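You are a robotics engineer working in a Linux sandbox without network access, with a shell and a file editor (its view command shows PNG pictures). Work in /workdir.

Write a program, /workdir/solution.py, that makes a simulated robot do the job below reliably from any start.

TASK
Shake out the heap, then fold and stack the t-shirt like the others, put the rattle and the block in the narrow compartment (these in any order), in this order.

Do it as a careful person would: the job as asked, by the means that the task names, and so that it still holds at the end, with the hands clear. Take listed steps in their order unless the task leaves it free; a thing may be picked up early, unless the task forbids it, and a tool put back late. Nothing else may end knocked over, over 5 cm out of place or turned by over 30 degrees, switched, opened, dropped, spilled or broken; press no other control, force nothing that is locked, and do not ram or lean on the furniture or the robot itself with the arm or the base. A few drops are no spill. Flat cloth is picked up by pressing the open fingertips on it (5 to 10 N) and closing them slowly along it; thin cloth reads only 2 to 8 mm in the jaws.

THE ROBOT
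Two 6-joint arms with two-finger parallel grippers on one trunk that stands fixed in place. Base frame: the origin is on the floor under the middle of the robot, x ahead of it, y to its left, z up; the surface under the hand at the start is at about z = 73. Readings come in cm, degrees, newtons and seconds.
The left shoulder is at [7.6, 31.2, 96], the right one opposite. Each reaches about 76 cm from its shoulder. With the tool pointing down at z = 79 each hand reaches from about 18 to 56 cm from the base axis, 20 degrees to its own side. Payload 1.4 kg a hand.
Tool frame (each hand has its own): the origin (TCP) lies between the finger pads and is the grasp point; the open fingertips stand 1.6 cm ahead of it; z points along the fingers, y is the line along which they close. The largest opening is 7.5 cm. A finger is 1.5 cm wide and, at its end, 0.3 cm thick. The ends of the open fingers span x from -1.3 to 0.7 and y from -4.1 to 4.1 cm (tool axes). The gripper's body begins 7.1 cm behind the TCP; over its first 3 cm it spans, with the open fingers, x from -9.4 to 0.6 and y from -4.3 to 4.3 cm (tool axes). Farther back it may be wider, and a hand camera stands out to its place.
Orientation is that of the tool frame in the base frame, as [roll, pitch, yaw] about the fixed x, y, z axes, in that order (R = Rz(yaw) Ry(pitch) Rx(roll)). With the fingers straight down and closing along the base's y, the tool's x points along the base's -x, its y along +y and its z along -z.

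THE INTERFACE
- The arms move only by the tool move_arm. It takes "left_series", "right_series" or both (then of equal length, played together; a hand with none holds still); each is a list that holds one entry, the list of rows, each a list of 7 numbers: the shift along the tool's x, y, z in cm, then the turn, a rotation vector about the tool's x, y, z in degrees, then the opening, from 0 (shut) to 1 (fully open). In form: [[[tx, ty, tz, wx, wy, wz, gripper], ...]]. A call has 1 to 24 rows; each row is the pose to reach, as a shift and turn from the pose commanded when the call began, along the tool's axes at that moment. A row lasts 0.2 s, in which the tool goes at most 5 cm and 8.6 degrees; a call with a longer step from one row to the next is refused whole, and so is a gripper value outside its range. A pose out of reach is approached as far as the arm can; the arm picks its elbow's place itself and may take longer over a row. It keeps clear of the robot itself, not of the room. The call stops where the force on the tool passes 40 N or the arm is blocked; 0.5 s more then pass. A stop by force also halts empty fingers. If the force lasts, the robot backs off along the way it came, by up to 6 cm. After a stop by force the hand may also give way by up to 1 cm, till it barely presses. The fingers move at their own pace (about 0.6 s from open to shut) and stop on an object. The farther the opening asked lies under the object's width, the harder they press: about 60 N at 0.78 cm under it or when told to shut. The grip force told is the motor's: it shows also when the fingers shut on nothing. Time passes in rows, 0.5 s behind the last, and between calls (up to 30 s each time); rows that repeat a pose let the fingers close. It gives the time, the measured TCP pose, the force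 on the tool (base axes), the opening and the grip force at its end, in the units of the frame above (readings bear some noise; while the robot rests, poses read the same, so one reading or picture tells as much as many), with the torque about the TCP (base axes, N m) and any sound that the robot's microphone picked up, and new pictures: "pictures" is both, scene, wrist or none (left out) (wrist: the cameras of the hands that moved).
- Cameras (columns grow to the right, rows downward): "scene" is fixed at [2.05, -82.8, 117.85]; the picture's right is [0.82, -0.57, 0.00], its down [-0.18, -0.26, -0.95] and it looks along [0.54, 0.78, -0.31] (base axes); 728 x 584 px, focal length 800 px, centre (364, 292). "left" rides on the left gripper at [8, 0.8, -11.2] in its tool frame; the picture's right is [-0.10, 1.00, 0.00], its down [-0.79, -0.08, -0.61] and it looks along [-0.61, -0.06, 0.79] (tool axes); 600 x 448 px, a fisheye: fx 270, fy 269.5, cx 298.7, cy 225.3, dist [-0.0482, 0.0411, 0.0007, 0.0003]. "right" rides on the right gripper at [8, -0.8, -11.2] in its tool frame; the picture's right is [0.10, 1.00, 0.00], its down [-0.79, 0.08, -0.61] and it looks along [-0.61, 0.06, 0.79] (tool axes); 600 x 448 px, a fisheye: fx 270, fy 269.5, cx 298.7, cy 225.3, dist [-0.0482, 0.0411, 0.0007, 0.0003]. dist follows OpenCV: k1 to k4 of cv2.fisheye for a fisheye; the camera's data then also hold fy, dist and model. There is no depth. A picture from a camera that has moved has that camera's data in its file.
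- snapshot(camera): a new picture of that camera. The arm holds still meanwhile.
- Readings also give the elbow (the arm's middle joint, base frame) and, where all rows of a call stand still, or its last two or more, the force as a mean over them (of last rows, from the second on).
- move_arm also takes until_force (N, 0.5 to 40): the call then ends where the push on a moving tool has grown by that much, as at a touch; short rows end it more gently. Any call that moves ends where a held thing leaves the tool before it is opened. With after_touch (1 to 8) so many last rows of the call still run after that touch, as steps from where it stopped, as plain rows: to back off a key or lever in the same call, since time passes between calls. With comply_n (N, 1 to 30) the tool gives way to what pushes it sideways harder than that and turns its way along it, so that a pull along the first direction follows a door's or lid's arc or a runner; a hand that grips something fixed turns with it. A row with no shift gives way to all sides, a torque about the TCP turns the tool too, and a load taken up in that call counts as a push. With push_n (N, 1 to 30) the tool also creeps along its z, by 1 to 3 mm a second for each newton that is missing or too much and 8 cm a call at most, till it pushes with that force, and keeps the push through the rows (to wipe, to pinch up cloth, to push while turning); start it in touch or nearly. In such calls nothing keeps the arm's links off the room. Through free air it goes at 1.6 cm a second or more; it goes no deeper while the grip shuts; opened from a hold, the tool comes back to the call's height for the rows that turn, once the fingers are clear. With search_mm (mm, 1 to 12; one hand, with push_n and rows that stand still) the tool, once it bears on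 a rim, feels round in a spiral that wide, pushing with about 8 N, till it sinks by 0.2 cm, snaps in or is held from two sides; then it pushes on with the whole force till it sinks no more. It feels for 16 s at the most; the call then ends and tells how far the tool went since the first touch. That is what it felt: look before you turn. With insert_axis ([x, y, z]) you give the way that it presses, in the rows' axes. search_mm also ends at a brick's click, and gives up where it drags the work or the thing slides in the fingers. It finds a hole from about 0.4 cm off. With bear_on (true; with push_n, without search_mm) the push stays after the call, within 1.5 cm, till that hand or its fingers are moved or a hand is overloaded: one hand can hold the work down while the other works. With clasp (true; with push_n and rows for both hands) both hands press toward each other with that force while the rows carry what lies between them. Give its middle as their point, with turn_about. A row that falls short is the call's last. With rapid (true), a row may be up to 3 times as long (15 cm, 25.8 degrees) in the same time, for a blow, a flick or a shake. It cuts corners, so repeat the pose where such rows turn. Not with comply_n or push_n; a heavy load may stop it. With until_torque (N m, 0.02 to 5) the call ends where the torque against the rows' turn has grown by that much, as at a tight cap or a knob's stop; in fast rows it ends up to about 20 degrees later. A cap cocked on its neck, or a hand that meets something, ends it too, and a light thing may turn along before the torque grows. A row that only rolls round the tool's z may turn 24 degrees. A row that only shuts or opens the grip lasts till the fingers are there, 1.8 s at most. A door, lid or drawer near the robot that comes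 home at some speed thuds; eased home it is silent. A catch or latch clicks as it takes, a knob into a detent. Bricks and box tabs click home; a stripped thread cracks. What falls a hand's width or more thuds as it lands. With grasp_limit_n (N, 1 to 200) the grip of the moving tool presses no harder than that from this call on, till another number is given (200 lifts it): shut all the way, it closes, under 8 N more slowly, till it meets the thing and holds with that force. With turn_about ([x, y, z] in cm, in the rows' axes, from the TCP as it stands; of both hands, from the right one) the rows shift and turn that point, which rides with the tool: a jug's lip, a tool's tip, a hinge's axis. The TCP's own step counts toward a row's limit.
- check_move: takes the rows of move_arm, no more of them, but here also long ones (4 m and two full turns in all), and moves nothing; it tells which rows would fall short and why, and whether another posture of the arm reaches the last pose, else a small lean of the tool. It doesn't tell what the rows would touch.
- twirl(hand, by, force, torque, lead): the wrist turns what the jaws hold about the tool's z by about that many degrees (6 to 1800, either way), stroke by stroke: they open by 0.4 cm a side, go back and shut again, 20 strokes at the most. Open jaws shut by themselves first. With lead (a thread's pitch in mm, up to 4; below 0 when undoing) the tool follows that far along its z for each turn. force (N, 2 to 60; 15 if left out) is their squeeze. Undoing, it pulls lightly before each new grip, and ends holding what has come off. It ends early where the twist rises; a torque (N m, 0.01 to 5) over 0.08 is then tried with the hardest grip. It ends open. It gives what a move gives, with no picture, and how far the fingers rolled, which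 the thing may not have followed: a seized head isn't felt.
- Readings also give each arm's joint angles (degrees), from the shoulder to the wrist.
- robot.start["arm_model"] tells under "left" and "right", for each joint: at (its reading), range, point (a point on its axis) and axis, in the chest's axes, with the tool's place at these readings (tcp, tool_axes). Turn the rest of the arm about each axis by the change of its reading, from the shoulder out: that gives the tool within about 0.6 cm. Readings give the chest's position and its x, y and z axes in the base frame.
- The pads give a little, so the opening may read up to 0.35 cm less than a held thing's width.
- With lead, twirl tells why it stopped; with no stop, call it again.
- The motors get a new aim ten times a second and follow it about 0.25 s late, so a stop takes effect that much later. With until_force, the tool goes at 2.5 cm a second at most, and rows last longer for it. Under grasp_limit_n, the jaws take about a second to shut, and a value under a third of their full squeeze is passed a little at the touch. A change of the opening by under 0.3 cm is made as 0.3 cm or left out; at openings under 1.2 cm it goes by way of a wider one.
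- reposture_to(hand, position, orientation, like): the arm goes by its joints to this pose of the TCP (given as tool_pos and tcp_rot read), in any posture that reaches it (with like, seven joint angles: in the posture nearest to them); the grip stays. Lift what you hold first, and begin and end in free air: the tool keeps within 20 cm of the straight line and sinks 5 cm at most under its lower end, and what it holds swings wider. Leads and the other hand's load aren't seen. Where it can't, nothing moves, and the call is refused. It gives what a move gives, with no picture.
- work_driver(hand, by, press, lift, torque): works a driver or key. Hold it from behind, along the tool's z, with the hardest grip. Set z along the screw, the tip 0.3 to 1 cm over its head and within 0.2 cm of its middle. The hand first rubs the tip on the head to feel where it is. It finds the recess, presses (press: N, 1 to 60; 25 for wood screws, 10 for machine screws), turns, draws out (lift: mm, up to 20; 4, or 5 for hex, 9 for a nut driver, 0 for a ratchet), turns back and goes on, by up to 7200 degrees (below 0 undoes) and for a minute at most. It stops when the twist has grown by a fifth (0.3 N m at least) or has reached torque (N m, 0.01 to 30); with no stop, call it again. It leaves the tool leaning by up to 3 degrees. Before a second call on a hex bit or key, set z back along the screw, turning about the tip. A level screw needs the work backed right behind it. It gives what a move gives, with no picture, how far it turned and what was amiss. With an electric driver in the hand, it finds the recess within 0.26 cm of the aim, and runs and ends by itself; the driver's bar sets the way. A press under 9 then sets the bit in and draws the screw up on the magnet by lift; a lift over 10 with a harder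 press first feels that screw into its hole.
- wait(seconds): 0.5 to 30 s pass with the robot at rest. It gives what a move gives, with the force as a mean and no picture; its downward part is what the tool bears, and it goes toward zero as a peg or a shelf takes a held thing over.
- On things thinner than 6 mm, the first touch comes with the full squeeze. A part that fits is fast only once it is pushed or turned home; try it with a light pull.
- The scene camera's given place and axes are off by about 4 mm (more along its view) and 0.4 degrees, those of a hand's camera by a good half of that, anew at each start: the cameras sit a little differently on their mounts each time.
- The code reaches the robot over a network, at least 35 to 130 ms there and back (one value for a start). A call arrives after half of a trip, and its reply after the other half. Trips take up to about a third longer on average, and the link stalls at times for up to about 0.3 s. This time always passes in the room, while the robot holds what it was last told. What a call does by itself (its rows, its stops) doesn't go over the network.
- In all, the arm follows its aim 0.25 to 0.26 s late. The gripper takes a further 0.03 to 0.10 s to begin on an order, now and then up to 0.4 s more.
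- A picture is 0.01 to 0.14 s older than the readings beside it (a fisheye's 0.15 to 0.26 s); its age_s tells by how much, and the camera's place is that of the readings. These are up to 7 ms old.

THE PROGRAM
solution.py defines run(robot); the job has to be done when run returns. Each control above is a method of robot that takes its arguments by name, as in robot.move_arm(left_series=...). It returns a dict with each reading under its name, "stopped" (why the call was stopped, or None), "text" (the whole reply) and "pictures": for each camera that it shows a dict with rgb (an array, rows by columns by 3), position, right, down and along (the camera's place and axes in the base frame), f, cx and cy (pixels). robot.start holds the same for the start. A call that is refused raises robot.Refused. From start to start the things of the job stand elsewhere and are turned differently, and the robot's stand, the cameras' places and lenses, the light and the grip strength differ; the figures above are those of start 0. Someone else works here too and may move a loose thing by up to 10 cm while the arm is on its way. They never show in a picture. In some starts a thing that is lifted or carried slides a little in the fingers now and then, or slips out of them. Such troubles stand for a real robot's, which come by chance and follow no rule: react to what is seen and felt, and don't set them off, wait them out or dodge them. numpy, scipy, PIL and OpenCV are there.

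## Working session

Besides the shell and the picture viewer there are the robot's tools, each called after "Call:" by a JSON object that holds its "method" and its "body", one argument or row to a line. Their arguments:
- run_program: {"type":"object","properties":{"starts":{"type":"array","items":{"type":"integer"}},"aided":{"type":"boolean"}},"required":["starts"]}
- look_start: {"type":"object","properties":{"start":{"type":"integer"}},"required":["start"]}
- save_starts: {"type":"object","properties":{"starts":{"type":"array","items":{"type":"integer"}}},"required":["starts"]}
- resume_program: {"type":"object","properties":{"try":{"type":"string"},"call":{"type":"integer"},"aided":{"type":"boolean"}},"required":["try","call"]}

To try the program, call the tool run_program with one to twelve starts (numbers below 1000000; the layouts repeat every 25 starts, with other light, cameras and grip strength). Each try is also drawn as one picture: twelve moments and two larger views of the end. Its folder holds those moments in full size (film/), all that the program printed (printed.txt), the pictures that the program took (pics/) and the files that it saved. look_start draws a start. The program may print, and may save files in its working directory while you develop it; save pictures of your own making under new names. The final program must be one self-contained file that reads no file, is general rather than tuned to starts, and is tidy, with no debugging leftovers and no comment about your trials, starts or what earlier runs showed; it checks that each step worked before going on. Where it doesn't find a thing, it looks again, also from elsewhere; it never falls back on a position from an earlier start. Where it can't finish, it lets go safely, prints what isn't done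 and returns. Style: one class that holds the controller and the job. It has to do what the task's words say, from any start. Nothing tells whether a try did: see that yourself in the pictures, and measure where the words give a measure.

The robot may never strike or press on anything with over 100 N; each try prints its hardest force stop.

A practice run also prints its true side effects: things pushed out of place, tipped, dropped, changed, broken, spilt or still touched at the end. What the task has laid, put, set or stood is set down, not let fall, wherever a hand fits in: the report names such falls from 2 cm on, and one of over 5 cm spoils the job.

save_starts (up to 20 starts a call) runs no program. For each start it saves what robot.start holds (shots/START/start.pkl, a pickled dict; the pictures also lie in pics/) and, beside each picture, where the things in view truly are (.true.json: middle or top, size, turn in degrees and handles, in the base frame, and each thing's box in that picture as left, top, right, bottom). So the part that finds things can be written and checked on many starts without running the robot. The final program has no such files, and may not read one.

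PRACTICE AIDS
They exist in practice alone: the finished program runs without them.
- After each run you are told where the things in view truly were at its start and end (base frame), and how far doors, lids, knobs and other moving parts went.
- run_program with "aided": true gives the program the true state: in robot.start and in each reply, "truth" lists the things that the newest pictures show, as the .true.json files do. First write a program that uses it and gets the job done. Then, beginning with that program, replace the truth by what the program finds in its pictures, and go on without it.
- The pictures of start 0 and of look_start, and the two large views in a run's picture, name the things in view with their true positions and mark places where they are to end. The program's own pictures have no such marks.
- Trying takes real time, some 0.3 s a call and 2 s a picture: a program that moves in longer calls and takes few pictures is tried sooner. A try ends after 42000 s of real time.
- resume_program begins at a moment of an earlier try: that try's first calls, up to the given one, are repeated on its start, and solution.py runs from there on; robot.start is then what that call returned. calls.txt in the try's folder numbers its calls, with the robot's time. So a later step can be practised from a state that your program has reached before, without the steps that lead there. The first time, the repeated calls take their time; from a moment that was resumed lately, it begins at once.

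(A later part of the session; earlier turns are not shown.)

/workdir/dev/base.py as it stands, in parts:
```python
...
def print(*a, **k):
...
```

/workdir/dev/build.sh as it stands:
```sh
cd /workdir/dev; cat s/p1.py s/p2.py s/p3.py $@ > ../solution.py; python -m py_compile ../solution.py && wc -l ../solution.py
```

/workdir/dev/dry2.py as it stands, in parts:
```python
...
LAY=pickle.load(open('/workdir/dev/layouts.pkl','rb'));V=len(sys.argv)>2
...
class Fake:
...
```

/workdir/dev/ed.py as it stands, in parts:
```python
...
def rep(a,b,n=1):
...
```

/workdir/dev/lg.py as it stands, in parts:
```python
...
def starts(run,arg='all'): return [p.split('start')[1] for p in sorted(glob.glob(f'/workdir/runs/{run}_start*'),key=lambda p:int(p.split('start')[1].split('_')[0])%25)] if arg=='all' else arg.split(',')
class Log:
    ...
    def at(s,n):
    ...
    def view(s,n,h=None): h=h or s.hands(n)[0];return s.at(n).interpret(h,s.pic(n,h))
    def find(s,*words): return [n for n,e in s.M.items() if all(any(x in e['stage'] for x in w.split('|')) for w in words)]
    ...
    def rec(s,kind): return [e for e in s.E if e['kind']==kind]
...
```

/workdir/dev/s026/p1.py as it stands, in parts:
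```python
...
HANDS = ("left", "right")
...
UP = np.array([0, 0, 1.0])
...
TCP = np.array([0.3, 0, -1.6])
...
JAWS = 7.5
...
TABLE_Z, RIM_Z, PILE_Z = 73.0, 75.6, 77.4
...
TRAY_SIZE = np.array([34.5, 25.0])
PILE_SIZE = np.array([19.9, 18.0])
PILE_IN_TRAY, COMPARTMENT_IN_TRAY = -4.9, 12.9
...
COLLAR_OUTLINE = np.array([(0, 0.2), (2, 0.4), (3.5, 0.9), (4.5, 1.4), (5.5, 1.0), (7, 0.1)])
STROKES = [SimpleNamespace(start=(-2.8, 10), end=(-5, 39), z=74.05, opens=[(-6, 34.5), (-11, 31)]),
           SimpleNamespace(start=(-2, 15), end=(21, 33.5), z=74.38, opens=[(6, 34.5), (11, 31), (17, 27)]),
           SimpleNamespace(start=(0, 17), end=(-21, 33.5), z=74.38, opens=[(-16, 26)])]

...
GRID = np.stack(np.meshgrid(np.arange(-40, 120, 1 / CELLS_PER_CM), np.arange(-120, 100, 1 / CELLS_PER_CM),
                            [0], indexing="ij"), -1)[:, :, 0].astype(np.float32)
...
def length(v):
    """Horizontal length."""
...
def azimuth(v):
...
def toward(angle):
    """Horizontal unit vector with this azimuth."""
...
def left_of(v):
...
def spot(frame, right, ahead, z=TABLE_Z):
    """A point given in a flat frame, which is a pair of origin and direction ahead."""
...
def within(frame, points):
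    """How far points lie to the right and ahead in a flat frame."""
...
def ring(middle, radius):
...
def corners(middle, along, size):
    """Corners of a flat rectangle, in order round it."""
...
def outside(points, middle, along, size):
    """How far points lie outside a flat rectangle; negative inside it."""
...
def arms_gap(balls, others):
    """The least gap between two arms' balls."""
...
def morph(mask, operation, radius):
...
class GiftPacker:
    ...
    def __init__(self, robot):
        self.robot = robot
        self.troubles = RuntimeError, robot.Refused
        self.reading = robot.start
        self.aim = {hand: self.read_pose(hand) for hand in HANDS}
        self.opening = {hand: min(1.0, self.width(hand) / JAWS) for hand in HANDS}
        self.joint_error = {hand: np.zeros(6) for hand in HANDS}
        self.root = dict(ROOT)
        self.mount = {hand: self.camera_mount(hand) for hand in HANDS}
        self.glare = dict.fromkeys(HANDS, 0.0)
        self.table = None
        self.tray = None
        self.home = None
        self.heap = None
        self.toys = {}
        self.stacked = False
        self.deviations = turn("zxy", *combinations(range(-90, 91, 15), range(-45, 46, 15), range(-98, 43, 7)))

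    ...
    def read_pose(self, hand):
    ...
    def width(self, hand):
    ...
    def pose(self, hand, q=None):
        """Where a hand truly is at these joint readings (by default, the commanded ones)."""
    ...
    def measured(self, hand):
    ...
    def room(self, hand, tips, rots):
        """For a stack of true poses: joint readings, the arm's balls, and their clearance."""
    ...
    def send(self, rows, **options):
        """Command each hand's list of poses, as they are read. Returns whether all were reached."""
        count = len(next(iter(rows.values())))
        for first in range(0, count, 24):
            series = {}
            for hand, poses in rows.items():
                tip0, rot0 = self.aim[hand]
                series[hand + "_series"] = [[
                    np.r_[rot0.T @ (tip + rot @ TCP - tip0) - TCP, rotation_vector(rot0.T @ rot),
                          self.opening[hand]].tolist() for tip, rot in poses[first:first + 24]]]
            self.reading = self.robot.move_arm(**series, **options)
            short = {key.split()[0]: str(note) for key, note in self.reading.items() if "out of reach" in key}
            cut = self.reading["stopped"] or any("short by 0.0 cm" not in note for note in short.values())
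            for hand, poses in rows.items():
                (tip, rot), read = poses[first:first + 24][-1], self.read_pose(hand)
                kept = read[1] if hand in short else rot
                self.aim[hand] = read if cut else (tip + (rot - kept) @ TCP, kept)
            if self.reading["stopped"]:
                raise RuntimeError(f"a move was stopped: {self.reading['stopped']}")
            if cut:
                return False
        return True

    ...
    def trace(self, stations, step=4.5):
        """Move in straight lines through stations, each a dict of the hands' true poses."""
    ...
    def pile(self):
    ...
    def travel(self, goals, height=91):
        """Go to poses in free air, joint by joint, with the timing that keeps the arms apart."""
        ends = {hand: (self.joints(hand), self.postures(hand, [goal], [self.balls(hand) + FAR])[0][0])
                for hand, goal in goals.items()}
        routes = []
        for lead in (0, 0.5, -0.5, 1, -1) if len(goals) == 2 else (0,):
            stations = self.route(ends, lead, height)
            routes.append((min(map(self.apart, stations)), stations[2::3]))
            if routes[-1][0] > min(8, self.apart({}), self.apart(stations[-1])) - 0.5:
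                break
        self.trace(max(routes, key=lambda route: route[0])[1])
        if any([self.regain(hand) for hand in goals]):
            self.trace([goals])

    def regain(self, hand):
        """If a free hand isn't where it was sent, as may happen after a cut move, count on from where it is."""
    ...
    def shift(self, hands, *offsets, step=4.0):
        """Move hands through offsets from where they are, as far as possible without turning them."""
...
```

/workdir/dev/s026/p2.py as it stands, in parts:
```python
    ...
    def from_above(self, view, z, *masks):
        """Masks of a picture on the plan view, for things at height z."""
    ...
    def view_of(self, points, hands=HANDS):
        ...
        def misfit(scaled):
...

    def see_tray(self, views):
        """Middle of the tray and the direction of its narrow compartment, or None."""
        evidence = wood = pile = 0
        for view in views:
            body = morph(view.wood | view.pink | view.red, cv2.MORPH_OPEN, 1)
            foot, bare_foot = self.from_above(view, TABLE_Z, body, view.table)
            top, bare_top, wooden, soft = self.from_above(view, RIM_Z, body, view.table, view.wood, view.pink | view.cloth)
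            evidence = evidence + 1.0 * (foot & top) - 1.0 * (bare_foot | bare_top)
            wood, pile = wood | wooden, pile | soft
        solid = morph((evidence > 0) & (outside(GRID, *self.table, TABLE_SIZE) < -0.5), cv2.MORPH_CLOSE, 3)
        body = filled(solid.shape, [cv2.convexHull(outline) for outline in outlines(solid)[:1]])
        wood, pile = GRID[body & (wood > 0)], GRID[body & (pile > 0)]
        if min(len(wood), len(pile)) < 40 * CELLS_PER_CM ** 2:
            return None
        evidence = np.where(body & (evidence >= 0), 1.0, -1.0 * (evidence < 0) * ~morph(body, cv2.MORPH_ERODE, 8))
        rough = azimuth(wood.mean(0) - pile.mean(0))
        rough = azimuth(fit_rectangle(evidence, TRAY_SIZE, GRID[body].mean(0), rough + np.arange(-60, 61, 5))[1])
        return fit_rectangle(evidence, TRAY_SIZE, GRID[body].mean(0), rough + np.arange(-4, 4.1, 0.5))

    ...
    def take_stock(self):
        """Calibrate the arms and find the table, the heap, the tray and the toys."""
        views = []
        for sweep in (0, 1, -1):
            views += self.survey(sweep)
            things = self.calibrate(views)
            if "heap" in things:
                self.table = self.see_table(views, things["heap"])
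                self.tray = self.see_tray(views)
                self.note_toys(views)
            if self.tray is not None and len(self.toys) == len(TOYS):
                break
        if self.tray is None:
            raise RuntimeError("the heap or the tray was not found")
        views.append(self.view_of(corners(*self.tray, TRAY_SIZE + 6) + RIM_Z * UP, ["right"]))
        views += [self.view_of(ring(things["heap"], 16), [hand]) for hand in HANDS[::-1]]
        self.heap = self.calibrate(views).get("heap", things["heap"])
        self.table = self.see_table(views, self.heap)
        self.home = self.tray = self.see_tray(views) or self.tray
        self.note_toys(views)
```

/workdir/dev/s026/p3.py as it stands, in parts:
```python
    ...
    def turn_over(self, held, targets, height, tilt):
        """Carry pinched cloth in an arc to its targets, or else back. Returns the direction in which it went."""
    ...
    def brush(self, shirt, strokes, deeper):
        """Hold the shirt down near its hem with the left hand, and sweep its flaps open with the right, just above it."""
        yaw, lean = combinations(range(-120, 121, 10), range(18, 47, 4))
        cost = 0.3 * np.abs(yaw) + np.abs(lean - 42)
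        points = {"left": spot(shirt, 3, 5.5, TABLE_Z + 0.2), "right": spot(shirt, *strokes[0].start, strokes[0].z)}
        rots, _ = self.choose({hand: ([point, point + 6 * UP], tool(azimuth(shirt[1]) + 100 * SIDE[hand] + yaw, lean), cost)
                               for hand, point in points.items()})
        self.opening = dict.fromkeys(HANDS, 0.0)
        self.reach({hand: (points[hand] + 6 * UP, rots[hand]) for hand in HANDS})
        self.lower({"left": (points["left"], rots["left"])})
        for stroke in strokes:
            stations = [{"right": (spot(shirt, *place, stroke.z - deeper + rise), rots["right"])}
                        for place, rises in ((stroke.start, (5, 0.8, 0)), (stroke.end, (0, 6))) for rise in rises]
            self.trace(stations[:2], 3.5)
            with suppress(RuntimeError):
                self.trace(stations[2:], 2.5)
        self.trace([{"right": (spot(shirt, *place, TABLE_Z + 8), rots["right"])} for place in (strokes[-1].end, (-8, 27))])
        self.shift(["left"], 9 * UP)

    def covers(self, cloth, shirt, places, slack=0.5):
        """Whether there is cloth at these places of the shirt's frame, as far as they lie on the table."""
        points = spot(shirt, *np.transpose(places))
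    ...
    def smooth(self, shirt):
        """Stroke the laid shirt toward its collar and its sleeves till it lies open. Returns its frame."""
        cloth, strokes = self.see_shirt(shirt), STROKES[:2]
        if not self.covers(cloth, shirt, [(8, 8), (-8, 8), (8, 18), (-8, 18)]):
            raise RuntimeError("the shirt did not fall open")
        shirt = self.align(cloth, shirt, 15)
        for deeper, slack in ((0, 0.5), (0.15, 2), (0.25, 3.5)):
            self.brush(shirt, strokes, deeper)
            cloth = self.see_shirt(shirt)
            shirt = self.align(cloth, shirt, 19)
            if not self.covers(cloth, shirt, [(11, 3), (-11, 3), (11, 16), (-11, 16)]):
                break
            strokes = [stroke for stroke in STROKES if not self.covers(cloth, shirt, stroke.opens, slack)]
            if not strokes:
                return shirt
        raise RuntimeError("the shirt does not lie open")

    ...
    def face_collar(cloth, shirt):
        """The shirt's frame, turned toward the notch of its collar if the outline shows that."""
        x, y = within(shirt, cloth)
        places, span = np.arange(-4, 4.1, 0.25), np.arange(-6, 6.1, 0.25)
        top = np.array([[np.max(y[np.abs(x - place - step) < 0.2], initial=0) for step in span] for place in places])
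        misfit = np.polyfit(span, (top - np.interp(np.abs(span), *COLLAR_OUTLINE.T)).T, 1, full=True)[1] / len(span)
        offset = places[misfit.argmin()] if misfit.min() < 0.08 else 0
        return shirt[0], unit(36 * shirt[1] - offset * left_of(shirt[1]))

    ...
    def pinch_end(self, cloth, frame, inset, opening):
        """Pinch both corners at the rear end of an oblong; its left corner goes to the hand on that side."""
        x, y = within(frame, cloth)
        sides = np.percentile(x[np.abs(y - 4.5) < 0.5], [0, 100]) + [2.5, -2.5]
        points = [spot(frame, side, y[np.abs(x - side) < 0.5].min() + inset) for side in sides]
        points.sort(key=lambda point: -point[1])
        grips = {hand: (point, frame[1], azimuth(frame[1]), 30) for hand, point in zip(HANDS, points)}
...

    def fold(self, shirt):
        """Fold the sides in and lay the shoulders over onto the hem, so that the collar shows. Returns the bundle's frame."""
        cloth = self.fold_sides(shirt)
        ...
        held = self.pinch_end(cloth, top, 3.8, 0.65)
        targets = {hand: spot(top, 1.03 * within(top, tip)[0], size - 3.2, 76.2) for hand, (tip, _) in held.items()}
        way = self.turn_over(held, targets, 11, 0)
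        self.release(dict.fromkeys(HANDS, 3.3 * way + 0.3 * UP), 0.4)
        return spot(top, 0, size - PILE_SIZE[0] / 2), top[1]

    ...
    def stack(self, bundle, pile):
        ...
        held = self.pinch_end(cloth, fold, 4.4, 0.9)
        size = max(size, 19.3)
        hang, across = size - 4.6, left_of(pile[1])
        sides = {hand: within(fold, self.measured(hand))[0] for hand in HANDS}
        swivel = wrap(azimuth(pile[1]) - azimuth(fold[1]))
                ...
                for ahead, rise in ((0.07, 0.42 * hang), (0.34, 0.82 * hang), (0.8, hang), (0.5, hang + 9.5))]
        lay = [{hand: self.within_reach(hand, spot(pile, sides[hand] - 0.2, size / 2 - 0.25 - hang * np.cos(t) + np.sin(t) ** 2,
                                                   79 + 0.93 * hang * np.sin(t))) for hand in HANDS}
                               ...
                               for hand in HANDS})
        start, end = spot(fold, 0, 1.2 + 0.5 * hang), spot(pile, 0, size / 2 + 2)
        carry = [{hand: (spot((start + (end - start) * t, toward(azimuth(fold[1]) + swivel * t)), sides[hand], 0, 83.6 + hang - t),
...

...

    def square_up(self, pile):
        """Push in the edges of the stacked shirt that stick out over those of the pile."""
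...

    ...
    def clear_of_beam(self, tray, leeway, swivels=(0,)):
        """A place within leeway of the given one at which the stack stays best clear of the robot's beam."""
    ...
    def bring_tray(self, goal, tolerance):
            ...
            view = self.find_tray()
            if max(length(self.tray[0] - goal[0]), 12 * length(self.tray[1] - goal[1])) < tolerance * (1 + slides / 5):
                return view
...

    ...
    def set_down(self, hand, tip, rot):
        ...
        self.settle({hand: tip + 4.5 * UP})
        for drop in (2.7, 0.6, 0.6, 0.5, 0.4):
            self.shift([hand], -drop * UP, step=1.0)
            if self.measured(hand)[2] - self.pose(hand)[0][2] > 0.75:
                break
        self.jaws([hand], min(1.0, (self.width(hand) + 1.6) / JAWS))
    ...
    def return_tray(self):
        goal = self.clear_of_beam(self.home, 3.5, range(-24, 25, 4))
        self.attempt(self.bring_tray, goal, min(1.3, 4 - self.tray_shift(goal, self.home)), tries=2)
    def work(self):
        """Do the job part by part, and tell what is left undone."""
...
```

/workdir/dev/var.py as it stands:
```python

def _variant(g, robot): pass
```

```bash
cd /workdir/dev; cat > t18.py <<'E'
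"""t18.py RUNS: bundle measures against the laid edges"""
from lg import *
R=[]
for run in sys.argv[1].split(','):
  for s in starts(run):
    L=Log(run,s);u=lambda a:[n for n in a if n+1 not in a];ns=u(L.find('look','square_up'))
    if not ns: continue
    B=[e for e in L.rec('axis') if 'stack' in e['stage']][-1];fold,size=B['out'];g=L.at(B['n']);v=L.view(B['n'])
    c=GRID[morph(g.from_above(v,74.5,v.cloth)[0]&(outside(GRID,spot(fold,0,10),fold[1],PILE_SIZE)<6),cv2.MORPH_CLOSE,3)];x,y=within(fold,c)
    if len(c)<2000: continue
    e=lambda x,y,a:(y[np.abs(x-a)<1].min(),y[np.abs(x-a)<1].max())
    try:
        (r0,f0),(r1,f1)=e(x,y,-5),e(x,y,5)
        t=[k for k in L.rec('see_tray') if k['n']==ns[0]][0]['out'];fr=(spot(t,0.3,PILE_IN_TRAY),t[1]);v=L.view(ns[0])
        c=GRID[morph(L.g.from_above(v,78.6,v.cloth)[0]&(outside(GRID,*fr,PILE_SIZE)<8),cv2.MORPH_OPEN,1)];X,Y=within(fr,c);(R0,F0),(R1,F1)=e(X,Y,-5),e(X,Y,5)
    except Exception: continue
    n=L.find('stack','settle')[-1];g=L.at(n);f=np.array([within(fr,g.measured(h)) for h in HANDS]);w=[g.width(h) for h in HANDS]
    n=[k for k in L.find('stack','pinch','jaws')];g=L.at(n[-1]);p=np.array([within(fold,g.measured(h)) for h in HANDS])
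    ml=(f0+f1-r0-r1)/2;ahead=(f0+f1)/2-p[:,1].mean();mid=(R0+F0+R1+F1)/4-f[:,1].mean()
    R.append((size,ml,ahead,np.mean(w),mid,(F0+F1-R0-R1)/2,(X.max()+X.min())/2-f[:,0].mean()+p[:,0].mean(),R1-R0,F1-F0,r1-r0,f1-f0,f[1,1]-f[0,1]))
    print(run,s,f'size {size:.1f} ml {ml:.1f} ahead {ahead:.1f} x{len(n)} w{w} mid {mid:.1f} len {R[-1][5]:.1f} side {R[-1][6]:+.1f} skew rear {r1-r0:+.1f}>{R1-R0:+.1f} front {f1-f0:+.1f}>{F1-F0:+.1f}')
R=np.array(R);print(np.round(R.mean(0),2).tolist(),np.round(R.std(0),2).tolist())
for k in ([0],[1],[2],[3],[1,3],[0,3]):
    A=np.c_[R[:,k],np.ones(len(R))];c=np.linalg.lstsq(A,R[:,4],rcond=None)[0];print(k,np.round(c,2).tolist(),round((A@c-R[:,4]).std(),2))
E
timeout 560 python3 t18.py 024,025,026
```

```text
024 76 size 19.2 ml 18.3 ahead 16.1 x1 w[0.67, 0.64] mid 5.7 len 18.5 side -1.1 skew rear -0.2>-0.2 front +1.0>+1.5
024 53 size 20.7 ml 19.0 ahead 16.0 x1 w[0.57, 0.63] mid 4.6 len 18.2 side +0.6 skew rear -0.9>-2.0 front -0.4>-0.6
024 54 size 20.4 ml 19.5 ahead 16.6 x1 w[0.53, 0.7] mid 3.8 len 19.0 side -0.1 skew rear -1.4>+0.1 front -0.4>-0.1
024 81 size 19.5 ml 18.2 ahead 16.5 x1 w[0.5, 0.58] mid 5.3 len 17.1 side +0.3 skew rear +0.6>-0.4 front +1.8>+1.8
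024 58 size 21.4 ml 20.0 ahead 18.0 x1 w[0.82, 0.73] mid 4.6 len 20.4 side +0.5 skew rear +0.4>-1.1 front +1.8>+1.8
024 60 size 21.8 ml 20.6 ahead 18.5 x1 w[0.53, 0.75] mid 5.3 len 20.8 side +1.0 skew rear +0.7>-0.1 front +0.6>+1.0
024 37 size 19.9 ml 18.4 ahead 15.5 x1 w[0.72, 0.61] mid 4.8 len 17.8 side -0.2 skew rear -0.1>-0.4 front +1.9>+2.1
024 64 size 19.6 ml 18.1 ahead 15.0 x1 w[0.68, 0.68] mid 5.9 len 18.8 side -0.5 skew rear -1.3>-0.4 front -1.3>-1.8
024 66 size 19.6 ml 18.5 ahead 15.6 x1 w[0.6, 0.78] mid 5.2 len 18.7 side +0.5 skew rear +1.0>-0.7 front +1.3>-0.3
024 69 size 22.3 ml 18.2 ahead 16.0 x1 w[0.41, 0.25] mid 4.3 len 19.5 side -2.4 skew rear -3.9>-0.8 front -2.1>-3.0
024 73 size 19.8 ml 18.5 ahead 15.7 x1 w[0.7, 0.67] mid 5.0 len 18.8 side +0.3 skew rear +0.5>-0.9 front +0.3>-0.9
025 152 size 20.2 ml 18.8 ahead 15.8 x1 w[0.7, 0.62] mid 3.8 len 18.8 side +1.0 skew rear +1.3>-0.4 front +1.4>+0.4
025 106 size 19.1 ml 18.3 ahead 16.2 x1 w[0.8, 0.64] mid 5.1 len 18.6 side -0.5 skew rear -0.6>+0.2 front -0.3>+0.1
025 134 size 20.8 ml 18.9 ahead 16.9 x1 w[0.64, 0.64] mid 4.7 len 18.8 side +0.9 skew rear +1.1>-0.5 front +2.1>+0.6
025 109 size 20.9 ml 20.3 ahead 17.9 x1 w[0.78, 0.75] mid 6.1 len 20.1 side +0.5 skew rear -0.4>+0.6 front -0.1>+0.3
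025 63 size 19.2 ml 18.5 ahead 16.6 x1 w[0.68, 0.72] mid 5.3 len 18.8 side -0.2 skew rear -0.2>-0.2 front +0.7>-0.7
025 65 size 18.0 ml 17.6 ahead 15.3 x1 w[0.66, 0.79] mid 5.0 len 18.4 side -1.7 skew rear -0.8>+1.1 front +0.5>+0.2
025 42 size 18.6 ml 17.8 ahead 14.6 x1 w[0.73, 0.73] mid 5.7 len 19.2 side -2.2 skew rear -0.8>+0.9 front -0.7>+0.8
025 94 size 19.7 ml 19.1 ahead 16.9 x1 w[0.56, 0.73] mid 5.6 len 19.2 side +0.4 skew rear -0.4>+0.4 front +0.1>+1.1
025 95 size 19.7 ml 18.2 ahead 15.7 x1 w[0.78, 0.74] mid 4.5 len 18.6 side +0.2 skew rear +1.6>+0.1 front +1.3>-0.4
025 46 size 18.7 ml 18.3 ahead 15.2 x1 w[0.78, 0.59] mid 5.1 len 19.3 side -1.2 skew rear +0.0>+0.9 front +0.5>+0.5
026 50 size 22.0 ml 18.7 ahead 15.5 x1 w[0.48, 0.68] mid 4.7 len 18.9 side -0.6 skew rear +2.5>+0.4 front +1.5>+1.6
026 53 size 21.7 ml 19.9 ahead 17.0 x1 w[0.6, 0.69] mid 4.4 len 19.1 side +0.6 skew rear +0.7>-1.1 front +1.8>+0.4
026 54 size 19.9 ml 19.2 ahead 16.3 x1 w[0.53, 0.76] mid 4.6 len 20.0 side +1.1 skew rear +0.8>-0.6 front +0.3>+0.0
026 55 size 18.7 ml 18.4 ahead 15.7 x1 w[0.72, 0.65] mid 5.9 len 19.0 side +0.9 skew rear +0.1>-0.9 front -0.2>-0.1
026 81 size 21.9 ml 21.4 ahead 19.5 x1 w[0.48, 0.67] mid 5.6 len 21.8 side -0.5 skew rear +0.1>-0.8 front +0.5>+1.0
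026 58 size 21.6 ml 19.7 ahead 17.3 x1 w[0.67, 0.82] mid 4.9 len 20.3 side +0.5 skew rear -0.8>-2.2 front +0.8>+1.4
026 37 size 20.5 ml 19.4 ahead 16.6 x1 w[0.83, 0.79] mid 4.8 len 19.2 side +0.2 skew rear +0.3>-0.7 front +1.2>+0.0
026 65 size 20.0 ml 18.8 ahead 16.8 x1 w[0.66, 0.66] mid 6.3 len 19.7 side +0.6 skew rear -0.1>-0.9 front +0.7>-0.5
026 41 size 19.8 ml 18.8 ahead 16.2 x1 w[0.54, 0.63] mid 4.2 len 19.1 side +0.3 skew rear +0.3>-0.8 front +1.3>+0.4
026 42 size 18.4 ml 17.9 ahead 15.1 x1 w[0.62, 0.74] mid 5.6 len 18.4 side +0.6 skew rear +0.0>-0.5 front +0.5>-0.6
026 95 size 18.8 ml 18.0 ahead 15.6 x1 w[0.74, 0.69] mid 4.2 len 18.5 side -0.3 skew rear -0.7>-0.0 front -0.1>+0.3
026 46 size 21.3 ml 20.8 ahead 17.6 x1 w[0.73, 0.76] mid 5.1 len 19.6 side -0.3 skew rear -0.8>-0.3 front +0.2>+0.2
[20.11, 18.9, 16.35, 0.67, 5.02, 19.12, -0.03, -0.37, 0.25, -0.04, 0.56, 0.13] [1.14, 0.9, 1.06, 0.09, 0.63, 0.87, 0.88, 0.72, 1.03, 1.08, 0.95, 0.26]
[0] [-0.14, 7.87] 0.61
[1] [0.01, 4.83] 0.63
[2] [0.07, 3.95] 0.63
[3] [1.57, 3.98] 0.62
[1, 3] [0.0, 1.56, 3.97] 0.62
[0, 3] [-0.12, 1.04, 6.64] 0.6
```

```bash
cd /workdir/dev; cat ed.py; cat > e15.py <<'E'
from ed import *
# aim handling
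rep('''        self.opening = {hand: min(1.0, self.width(hand) / JAWS) for hand in HANDS}
''','''        self.aim_in_doubt = False
        self.opening = {hand: min(1.0, self.width(hand) / JAWS) for hand in HANDS}
''')
rep('''            if self.reading["stopped"]:
                raise''','''            self.aim_in_doubt |= bool(cut or short)
            if self.reading["stopped"]:
                self.aim = {hand: self.read_pose(hand) for hand in HANDS}
                raise''')
rep('''        if any([self.regain(hand) for hand in goals]):''','''        if self.aim_in_doubt and any([self.regain(hand) for hand in goals]):''')
# set_down
rep('''        for drop in (2.7, 0.6, 0.6, 0.5, 0.4):
            self.shift([hand], -drop * UP, step=1.0)
            if self.measured(hand)[2] - self.pose(hand)[0][2] > 0.75:
                break''','''        free = max(0, self.measured(hand)[2] - self.pose(hand)[0][2])
        for drop in (2.7, 0.6, 0.6, 0.5, 0.4):
            self.shift([hand], -drop * UP, step=1.0)
            if self.measured(hand)[2] - self.pose(hand)[0][2] > free + 0.75:
                break''')
# third stroke
rep('''           SimpleNamespace(start=(-2, 15), end=(21, 33.5), z=74.38, opens=[(6, 34.5), (11, 31), (17, 27)]),
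''','''           SimpleNamespace(start=(-2, 15), end=(21, 33.5), z=74.38, opens=[(11, 31), (17, 27)]),
           SimpleNamespace(start=(3, 19), end=(6.5, 38), z=74.05, opens=[(6, 34.5)]),
''')
rep('STROKES[:2]','STROKES[:3]')
# collar
rep('''        misfit = np.polyfit(span, (top - np.interp(np.abs(span), *COLLAR_OUTLINE.T)).T, 1, full=True)[1] / len(span)
        offset = places[misfit.argmin()] if misfit.min() < 0.08 else 0
''','''        (slopes, _), misfit = np.polyfit(span, (top - np.interp(np.abs(span), *COLLAR_OUTLINE.T)).T, 1, full=True)[:2]
        best = misfit.argmin()
        offset = places[best] if misfit[best] < 0.08 * len(span) and abs(slopes[best]) < 0.25 else -1
''')
rep('''x[np.abs(y - 4.5) < 0.5]''','''x[np.abs(y - 6.5) < 0.5]''')
rep('''        targets = {hand: spot(top, 1.03 * within(top, tip)[0], size - 3.2, 76.2) for hand, (tip, _) in held.items()}
        way = self.turn_over(held, targets, 11, 0)
''','''        x, y = within(top, np.array([held[hand][0] for hand in HANDS]))
        targets = spot(top, 1.03 * x + 0.7, 15.1 + size / 2 - np.maximum(y - y.min() - 1.5, 0), 76.2)
        way = self.turn_over(held, dict(zip(HANDS, targets)), 11, 0)
''')
rep('''        size = max(size, 19.3)
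        hang, across = size - 4.6, left_of(pile[1])
''','''        hang, across = 15.5, left_of(pile[1])
''')
rep('''size / 2 - 0.25 - hang * np.cos(t)''','''10.35 - hang * np.cos(t)''')
rep('''spot(pile, 0, size / 2 + 2)''','''spot(pile, 0, 12.5)''')
# tray
rep('''self.clear_of_beam(self.home, 3.5, range(-24, 25, 4))''','''self.clear_of_beam(self.home, 3.3, range(-21, 22, 3))''')
rep('''12 * length(self.tray[1] - goal[1])''','''15 * length(self.tray[1] - goal[1])''')
rep('''        views.append(self.view_of(corners(*self.tray, TRAY_SIZE + 6) + RIM_Z * UP, ["right"]))
        views += [self.view_of(ring(things["heap"], 16), [hand]) for hand in HANDS[::-1]]
''','''        close = self.view_of(at(corners(*self.tray, TRAY_SIZE + 6), RIM_Z), ["right"])
        views += [close] + [self.view_of(ring(things["heap"], 16), [hand]) for hand in HANDS[::-1]]
''')
rep('''self.home = self.tray = self.see_tray(views) or self.tray''','''self.home = self.tray = self.see_tray([close]) or self.see_tray(views) or self.tray''')
E
python3 e15.py; grep -n "11.5, 74.5" s/p3.py; cat dall.sh
```

```text
import glob
def rep(a,b,n=1):
    hits=[f for f in sorted(glob.glob('/workdir/dev/s/p?.py')) if a in open(f).read()]
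    assert hits and (n==0 or sum(open(f).read().count(a) for f in hits)==n),('no unique match',a[:70],hits)
    for f in hits: t=open(f).read().replace(a,b);open(f,'w').write(t)
def fn(name,new):
    import re
    for f in sorted(glob.glob('/workdir/dev/s/p?.py')):
        L=open(f).read().split('\n')
        for i,l in enumerate(L):
            m=re.match(r'( *)def %s\('%name,l)
            if m:
                j=i+1
                while j<len(L) and (not L[j].strip() or L[j].startswith(m[1]+' ')): j+=1
                while not L[j-1].strip(): j-=1
                if '@staticmethod' in L[i-1]: i-=1
                open(f,'w').write('\n'.join(L[:i]+(new.strip('\n').split('\n') if new else [])+L[j+(not new):]));return
    raise Exception('no fn '+name)
17:                   for hand in HANDS for ahead, limit in ((11.5, 74.5), (-5, 72))]
export OMP_NUM_THREADS=1 OPENBLAS_NUM_THREADS=1; cd /workdir/dev
sed "s#/tmp/v.png#/tmp/v1.png#" dry2.py > /tmp/dry2a.py
python /tmp/dry2a.py "[4,6,8,9,10,13,15,19,20,16]" > /tmp/a.txt & python dry2.py "[0,1,2,3,5,7,11,12,14,17,18,21,22,23,24]" > /tmp/b.txt; wait; cat /tmp/a.txt /tmp/b.txt
python -c "
import cv2,numpy as np;cv2.imwrite('/tmp/v.png',np.vstack([cv2.imread('/tmp/v1.png'),cv2.imread('/tmp/v.png')]))"
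```

```bash
cd /workdir/dev; python3 - <<'E'
from ed import *
rep('spot(pile, 0, 12.5)','spot(pile, 0, 12)')
E
timeout 570 bash dall.sh 2>&1 | cut -c1-170
```

```text
4 a 225 T 391+23 toys 4 fold=5/5,g6.9 stack=10/10,g3.1 lay=12:53/0:1 
6 a 220 T 424+27 toys 5 fold=0/0,g5.4 stack=0/10,g4.9 lay=6:48/0:17 
8 a 220 T 424+25 toys 4 fold=0/5,g5.4 stack=0/15,g5.2 lay=6:48/0:21 
9 a 220 T 403+24 toys 5 fold=5/10,g5.3 stack=0/5,g5.4 lay=0:38/0:22 
10 a 225 T 420+24 toys 4 fold=4/5,g6.9 stack=5/15,g4.3 lay=6:47/0:14 
13 a 225 T 395+22 toys 4 fold=0/0,g5.5 stack=10/10,g4.4 lay=6:47/0:9 
15 a 225 T 399+22 toys 4 fold=0/0,g6.2 stack=10/10,g4.5 lay=6:47/0:10 
19 a 225 T 429+24 toys 4 fold=5/5,g5.7 stack=10/15,g4.6 lay=4:46/0:14 
20 a 215 T 414+23 toys 4 fold=0/0,g5.5 stack=0/5,g5.5 lay=6:48/0:17 
16 a 180 T 386+22 toys 4 fold=0/0,g6.8 stack=0/0,g7.8 lay=6:40/15:35 
0 a 170 T 431+26 toys 6 fold=0/0,g7.1 stack=0/0,g8.0 lay=0:34/11:24 
1 a 170 T 422+27 toys 6 smooth.brush:arms=2.0 fold=0/0,g7.1 stack=0/0,g7.1 lay=3:38/0:29 
2 a 180 T 436+26 toys 6 fold=10/15,g9.3 stack=0/0,g7.8 lay=0:34/11:24 
3 a 180 T 427+25 toys 5 fold=9/14,g9.5 stack=0/0,g7.5 lay=0:34/11:25 
5 a 180 T 432+25 toys 6 fold=0/0,g6.8 stack=0/0,g7.8 lay=0:34/0:34 
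7 a 180 T 432+25 toys 6 fold=0/0,g6.8 stack=0/0,g7.8 lay=0:34/0:34 
11 a 175 T 405+25 toys 6 fold=0/0,g7.1 stack=0/0,g7.7 lay=0:34/12:23 
12 a 175 T 411+24 toys 5 fold=0/0,g7.1 stack=0/0,g7.9 lay=0:34/12:24 
14 a 180 T 427+25 toys 6 fold=9/14,g9.5 stack=0/0,g7.5 lay=0:34/0:34 
17 a 170 T 409+24 toys 5 fold=0/0,g7.1 stack=0/0,g7.1 lay=0:34/0:29 
18 a 180 T 420+25 toys 4 fold=0/0,g7.0 stack=0/0,g7.5 lay=0:34/0:34 
21 a 180 T 427+24 toys 6 fold=10/15,g9.3 stack=0/0,g7.8 lay=0:34/0:34 
22 a 180 T 413+24 toys 5 fold=0/0,g6.8 stack=0/0,g7.8 lay=6:40/12:23 
23 a 170 T 406+23 toys 5 fold=0/0,g7.0 stack=0/0,g7.9 lay=0:34/0:34 
24 a 180 T 415+24 toys 4 fold=10/15,g9.3 stack=0/0,g7.8 lay=0:34/0:33 
```

```bash
cd /workdir/dev; cat dry2.py | head -90
```

```text
"""dry2.py layouts [v]: the job on a kinematic stand-in with perfect sight"""
import sys,pickle,time,inspect,traceback
exec(compile(''.join(open(f'/workdir/dev/s/p{i}.py').read() for i in (1,2,3)),'sol','exec'))
np.set_printoptions(precision=1,suppress=True,linewidth=200,legacy='1.25')
LAY=pickle.load(open('/workdir/dev/layouts.pkl','rb'));V=len(sys.argv)>2
def stage():
    f=sys._getframe();n=[]
    while f: 
        if f.f_code.co_filename=='sol': n.append(f.f_code.co_name)
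        f=f.f_back
    return [x for x in n[::-1] if x not in ('run','send','drive','trace','<lambda>','<genexpr>','attempt','work','stack_shirt','spread','fill_compartment')]
class Fake:
    class Refused(Exception): pass
    def __init__(s,st):
        s.start=st;s.cur=dict(st);s.t=0;s.notes={};s.times={};s.rows=[]
        s.p={h:(np.array(st[h+'_tool_pos']),turn('xyz',*st[h+'_tcp_rot'])) for h in HANDS}
    def note(s,k,v): k='.'.join(stage()[:1]+stage()[1:][-1:])+':'+k;s.notes[k]=min(s.notes.get(k,1e9),round(float(v),1))
    def move_arm(s,**kw):
        k=3 if kw.get('rapid') else 1;P0=dict(s.p);H=[h for h in HANDS if h+'_series' in kw];n=len(kw[H[0]+'_series'][0]);assert 0<n<=24
        for i in range(n):
            for h in H:
                r=np.array(kw[h+'_series'][0][i]);p0,R0=P0[h];p,R=p0+R0@r[:3],R0@about(r[3:6]);assert 0<=r[6]<=1
                assert np.linalg.norm(p-s.p[h][0])<=5*k and np.linalg.norm(rotation_vector(R@s.p[h][1].T))<=8.6*k,('step',np.linalg.norm(p-s.p[h][0]),np.linalg.norm(rotation_vector(R@s.p[h][1].T)))
                s.p[h]=(p,R);s.cur[h+'_tool_pos']=list(p);s.cur[h+'_tcp_rot']=list(Rotation.from_matrix(R).as_euler('xyz',degrees=True));s.cur[h+'_grip_width']=max(0 if 'shake_off' in stage() else .8,7.5*r[6])
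            B={h:s.g.room(h,s.p[h][0]-s.p[h][1]@TCP,s.p[h][1][None]) for h in HANDS}
            s.rows.append((stage(),dict(s.p),{h:B[h][0][0] for h in HANDS}))
            for h in H:
                q=B[h][0][0];over=np.maximum(q-JOINT_HIGH,JOINT_LOW-q).max()
                if -50<B[h][2][0]<-.8 and 'lower' not in stage() and 'jaws' not in stage(): s.note(h[0]+'gap',B[h][2][0])
                if over>3: s.note(h[0]+'lim',-over)
                if s.g.table is not None and s.g.from_wall(s.p[h][0])<1.5: s.note('wall',s.g.from_wall(s.p[h][0]))
            a=arms_gap(B['left'][1][0],B['right'][1][0])
            if a<2: s.note('arms',a)
        s.t+=.2*n+.6;s.times[stage()[0]]=s.times.get(stage()[0],0)+.2*n+.6;s.cur['stopped']=None;return dict(s.cur)
def poly(frame,P):
    X=spot(frame,*np.array(P,float).T);m=np.zeros(GRID.shape[:2],np.uint8);cv2.fillPoly(m,[((X-GRID[0,0])[:,1::-1]*CELLS_PER_CM).astype(np.int32)],1);return GRID[m>0].astype(float)
def sym(h): h=np.array(h,float);return np.r_[h,h[::-1]*[-1,1]]
HEAP=(np.array([(80,762),(100,742),(92,700),(100,655),(185,650),(235,610),(295,568),(308,598),(350,612),(388,648),(383,678),(342,688),(340,862),(290,865),(260,838),(195,822),(162,843)])-[240,720])/14*[1,-1]
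class Dry(GiftPacker):
    def attempt(s,f,*a,tries=0): s.troubles=();return f(*a)
    def look(s,hands): s.send({h:[s.aim[h]] for h in hands});return [SimpleNamespace(cloth=0)]*len(hands)
    def calibrate(s,v): return dict(heap=s.heap0[0])
    def see_table(s,*a): f=toward(s.L['yaw']);return f*(s.L['off']+26)+left_of(f)*(s.heap0[0]@left_of(f)-4),f
    def see_tray(s,v): return s.tray or (at(np.array(s.L['tray']['centre']),0),toward(s.L['tray']['yaw']+90))
    def see_pile(s,v): return spot(s.tray,0,PILE_IN_TRAY),s.tray[1]
    def note_toys(s,v): s.toys={**{n:(np.array(s.L[n]['centre']),toward(s.L[n]['yaw'])) for n in TOYS},**s.toys}
    def from_above(s,v,z,*m):
        s.n['sq']=n=s.n.get('sq',0)+1
        return [outside(GRID,*s.pile(),PILE_SIZE+(3 if n==1 else 0))<0]
    def see_toys(s,*a): return dict(s.toys)
    def plan_shirt(s): s.plan=super().plan_shirt();return s.plan
    def choose(s,o):
        r,c=super().choose(o)
        if stage()==['stack']: s.robot.notes['lay']='/'.join('%d:%d'%(np.degrees(np.arccos(np.clip(r[h]@o[h][1][np.argmin(o[h][2])].T@left_of(s.tray[1])@left_of(s.tray[1]),-1,1))),np.degrees(np.arccos(-r[h][2,2]))) for h in HANDS)
        if c>200 and 'slide_tray' not in stage() and stage()[-2:-1]!=['fold_edge'] and 'tuck' not in stage(): s.robot.note('cost',-c)
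        return r,c
    def pinch(s,grips,*a,**k):
        out=super().pinch(grips,*a,**k);st=stage()
        off=[abs(wrap(azimuth(out[h][1][:,1])-grips[h][2],180)) for h in grips];tilt=max(abs(np.degrees(np.arcsin(s.pose(h)[1][2,1]))) for h in grips)
        gap=arms_gap(s.balls('left'),s.balls('right'))
        if tilt>2: s.robot.note('TILT',-tilt)
        if 'pinch_end' in st: s.robot.notes[st[0][:6]]='%d/%d,g%.1f'%(*off,gap)
        return out
    def carry_toy(s,n,*a,**k): p=s.toys[n];super().carry_toy(n,*a,**k);s.moves.append((n,p,s.toys[n]))
    def slide_tray(s,g): s.trays.append(s.tray);s.paths+=s.tray_path(s.tray,g);super().slide_tray(g)
    def see_cloth(s,v,z):
        s.view_of(v)
        st=stage();s.n[st[0]]=n=s.n.get(st[0],0)+1
        if 'pick_heap' in st: return poly((s.heap0[0]+(n-1)*9*unit(ROOT['left']-s.heap0[0]),s.heap0[1]),HEAP)
        if 'fold_sides' in st and n>1: return poly(s.plan,np.clip(sym([(13.5,0),(8.5,20),(8.5,36.5),(4.8,38.5)]),[-8.3 if n>3 else -13,-9],[8.3 if n>2 else 20,50]))
        if 'smooth' in st and n==2: return poly(s.plan,np.clip(SHIRT,[-15,-9],[16,50]))
        if 'see_bundle' in st: return poly(s.plan,sym([(8.7,-.5),(8.7,18.7)]))
        return poly(s.plan,SHIRT)
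if __name__=='__main__':
  ims=[]
  for k in eval(sys.argv[1]):
    L=LAY[k];r=Fake(L['start']);g=r.g=Dry(r);g.L=L;g.n={};g.moves=[];g.trays=[];g.paths=[];c=np.array(L['green']['centre']);g.heap0=c,toward(azimuth(np.array(L['green']['neck'])-c)+23);t=time.time();err=''
    try: g.work()
    except Exception as e: err='EXC '+repr(e)+' '+str([f'{f.name}:{f.lineno}' for f in traceback.extract_tb(e.__traceback__)][2:])
    print(k,'a %.0f'%(azimuth(g.plan[1])%360) if hasattr(g,'plan') else '','T %.0f+%.0f'%(r.t,time.time()-t),'toys',len(g.moves),' '.join(f'{a}={b}' for a,b in r.notes.items()),err,flush=True)
    if V: print({a:round(b) for a,b in r.times.items()})
    im=np.full((360,380,3),255,np.uint8);px=lambda X:np.int32(np.c_[(70-X[:,1])*2.3,(115-X[:,0])*2.3])
    def draw(X,c,w=1): cv2.polylines(im,[px(np.array(X))],True,c,w)
    draw(corners(*g.table,TABLE_SIZE),(0,0,0));draw(corners(*BEAM_OUTLINE),(90,90,90));draw(spot(g.heap0,*HEAP.T),(0,200,0))
    for h in HANDS: draw(ROOT[h]+67.5*toward(np.arange(0,360,5)),(200,200,200))
    if hasattr(g,'plan'): draw(spot(g.plan,*SHIRT.T),(0,120,0),2)
    for T in g.paths: draw(corners(*T,TRAY_SIZE),(200,230,255))
    for i,T in enumerate(g.trays+[g.tray]*(g.tray is not None)): draw(corners(*T,TRAY_SIZE),(0,120,220),1+(i==0))
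    for n,a,b in g.moves:
        col=(255,0,0) if n=='rattle' else (0,0,255);draw(corners(*a,TOY_SIZE[n]),col);draw(corners(*b,TOY_SIZE[n]),col);draw([a[0],b[0]],col)
```

```bash
cd /workdir/dev; cat > t19.py <<'E'
import sys;K=eval(sys.argv[1]);sys.argv=sys.argv[:1]
from dry2 import *
class Done(Exception): pass
class D(Dry):
    def brush(s,*a): super().brush(*a);raise Done
for k in K:
    L=LAY[k];r=Fake(L['start']);g=r.g=D(r);g.L=L;g.n={};g.moves=[];g.trays=[];g.paths=[];c=np.array(L['green']['centre']);g.heap0=c,toward(azimuth(np.array(L['green']['neck'])-c)+23)
    try: g.work()
    except Done: pass
    o=[]
    for st,p,q in r.rows:
        if st[-1]=='brush':
            B={h:g.room(h,p[h][0]-p[h][1]@TCP,p[h][1][None]) for h in HANDS};t=p['right'][0]-p['right'][1]@TCP
            o.append('(%d,%d,%.0f)%.0f'%(*within(g.plan,t),t[2]-74,arms_gap(B['left'][1][0],B['right'][1][0])))
    print(k,' '.join(o[::2]))
E
python3 t19.py "[1,0,9]"
```

```text
1 (-2,9,4)4 (-2,10,1)5 (-2,15,1)6 (-3,20,1)8 (-3,25,1)11 (-3,30,1)12 (-4,34,1)13 (-4,39,2)14 (-4,39,6)14 (-4,32,6)12 (-3,26,6)10 (-2,20,6)8 (-1,14,5)5 (-1,14,2)5 (0,16,1)4 (3,19,1)4 (7,22,1)5 (10,25,1)5 (14,28,1)4 (18,31,1)4 (21,33,2)3 (21,33,5)4 (21,33,7)4 (18,31,8)4 (13,27,7)4 (10,23,7)2 (6,21,6)4 (3,18,4)3 (3,18,1)3 (3,21,1)5 (4,26,1)5 (5,31,1)5 (6,36,1)5 (6,38,4)5 (6,37,8)5 (0,32,8)8 (-7,27,7)14
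0 (-2,9,4)4 (-2,11,1)5 (-2,16,1)6 (-3,21,1)9 (-3,25,1)12 (-3,30,1)13 (-4,35,1)14 (-4,39,2)15 (-4,39,6)15 (-4,32,6)13 (-3,26,6)11 (-2,20,6)9 (-1,14,5)6 (-1,14,1)6 (0,16,1)5 (3,19,1)5 (7,22,1)5 (10,25,1)4 (14,27,1)4 (18,31,1)4 (21,33,2)4 (21,33,5)4 (21,33,8)4 (18,31,7)4 (14,28,7)4 (10,24,7)3 (5,20,6)3 (3,18,3)4 (3,20,1)4 (4,25,1)4 (5,29,1)4 (6,34,1)5 (6,38,2)5 (6,38,7)5 (1,34,8)8 (-4,29,8)12
9 (-2,10,4)6 (-3,11,1)7 (-3,16,1)9 (-3,21,1)12 (-4,26,1)16 (-4,31,1)20 (-4,36,0)23 (-4,39,2)26 (-4,39,6)29 (-4,33,6)23 (-3,26,6)18 (-2,20,6)12 (-2,15,5)9 (-1,15,1)9 (1,18,1)8 (5,21,1)8 (9,24,1)8 (13,26,1)10 (16,30,1)11 (20,32,1)13 (21,33,4)14 (18,31,6)14 (13,27,6)12 (7,23,6)9 (2,19,5)8 (3,20,1)9 (4,25,1)11 (4,30,0)14 (5,34,0)18 (6,38,1)22 (6,38,6)24 (2,35,7)22 (-4,29,7)21
```

```bash
cd /workdir/dev; python3 - <<'E'
from ed import *
rep('start=(3, 19), end=(6.5, 38)','start=(2, 21.5), end=(6.5, 38)')
rep('''        for stroke in strokes:
            stations = [{"right": (spot(shirt, *place, stroke.z - deeper + rise), rots["right"])}
                        for place, rises in ((stroke.start, (5, 0.8, 0)), (stroke.end, (0, 6))) for rise in rises]
            self.trace(stations[:2], 3.5)
            with suppress(RuntimeError):
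                self.trace(stations[2:], 2.5)
''','''        with suppress(RuntimeError):
            for stroke in strokes:
                stations = [{"right": (spot(shirt, *place, stroke.z - deeper + rise), rots["right"])}
                            for place, rises in ((stroke.start, (5, 0.8, 0)), (stroke.end, (0, 6))) for rise in rises]
                self.trace(stations[:2], 3.5)
                self.trace(stations[2:], 2.5)
''')
E
python3 t19.py "[1,0,17,23]" | cut -c1-700; cp -r s s027; bash build.sh wrap.py var.py
```

```text
1 (-2,9,4)4 (-2,10,1)5 (-2,15,1)6 (-3,20,1)8 (-3,25,1)11 (-3,30,1)12 (-4,34,1)13 (-4,39,2)14 (-4,39,6)14 (-4,32,6)12 (-3,26,6)10 (-2,20,6)8 (-1,14,5)5 (-1,14,2)5 (0,16,1)4 (3,19,1)4 (7,22,1)5 (10,25,1)5 (14,28,1)4 (18,31,1)4 (21,33,2)3 (21,33,5)4 (21,33,7)4 (18,31,8)4 (13,28,7)4 (7,25,7)3 (2,21,6)5 (2,21,3)5 (2,23,1)6 (4,27,1)6 (5,32,1)6 (6,36,1)6 (6,38,4)4 (6,37,8)5 (0,32,8)8 (-7,27,7)14
0 (-2,9,4)4 (-2,11,1)5 (-2,16,1)6 (-3,21,1)9 (-3,25,1)12 (-3,30,1)13 (-4,35,1)14 (-4,39,2)15 (-4,39,6)15 (-4,32,6)13 (-3,26,6)11 (-2,20,6)9 (-1,14,5)6 (-1,14,1)6 (0,16,1)5 (3,19,1)5 (7,22,1)5 (10,25,1)4 (14,27,1)4 (18,31,1)4 (21,33,2)4 (21,33,5)4 (21,33,8)4 (15,30,7)4 (12,28,7)4 (7,24,7)4 (2,21,5)7 (2,23,1)7 (4,27,1)8 (5,32,1)7 (6,36,1)8 (6,38,4)6 (4,36,8)6 (-1,31,8)10 (-7,27,7)15
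17 (-2,9,4)4 (-2,11,1)5 (-2,16,1)6 (-3,21,1)9 (-3,25,1)12 (-3,30,1)14 (-4,35,1)15 (-4,39,2)16 (-4,39,6)15 (-4,32,6)14 (-3,26,6)12 (-2,20,6)9 (-1,14,5)6 (0,15,1)5 (2,18,1)4 (6,21,1)4 (10,24,1)4 (13,27,1)4 (17,30,1)4 (20,33,2)5 (21,33,4)4 (21,33,5)3 (21,33,8)3 (16,30,7)4 (11,27,7)3 (6,24,6)5 (2,21,5)7 (2,23,1)7 (4,27,1)8 (5,32,1)8 (6,36,1)8 (6,38,4)6 (4,36,8)7 (-1,31,8)10 (-7,27,7)15
23 (-2,9,4)5 (-2,10,1)6 (-2,15,1)6 (-3,20,1)8 (-3,25,1)12 (-3,30,1)13 (-4,34,1)14 (-4,39,2)14 (-4,39,6)13 (-4,32,6)13 (-3,26,6)11 (-2,20,6)9 (-1,14,5)5 (0,15,1)5 (2,18,1)4 (6,21,1)4 (9,24,1)5 (12,26,1)4 (16,29,1)5 (20,32,2)5 (21,33,4)4 (21,33,6)3 (18,31,7)4 (12,28,7)3 (7,24,7)5 (2,21,5)7 (2,23,1)7 (4,27,1)7 (5,32,1)7 (6,36,1)6 (6,38,4)5 (6,37,8)5 (0,32,8)9 (-7,27,7)15
1630 ../solution.py
```

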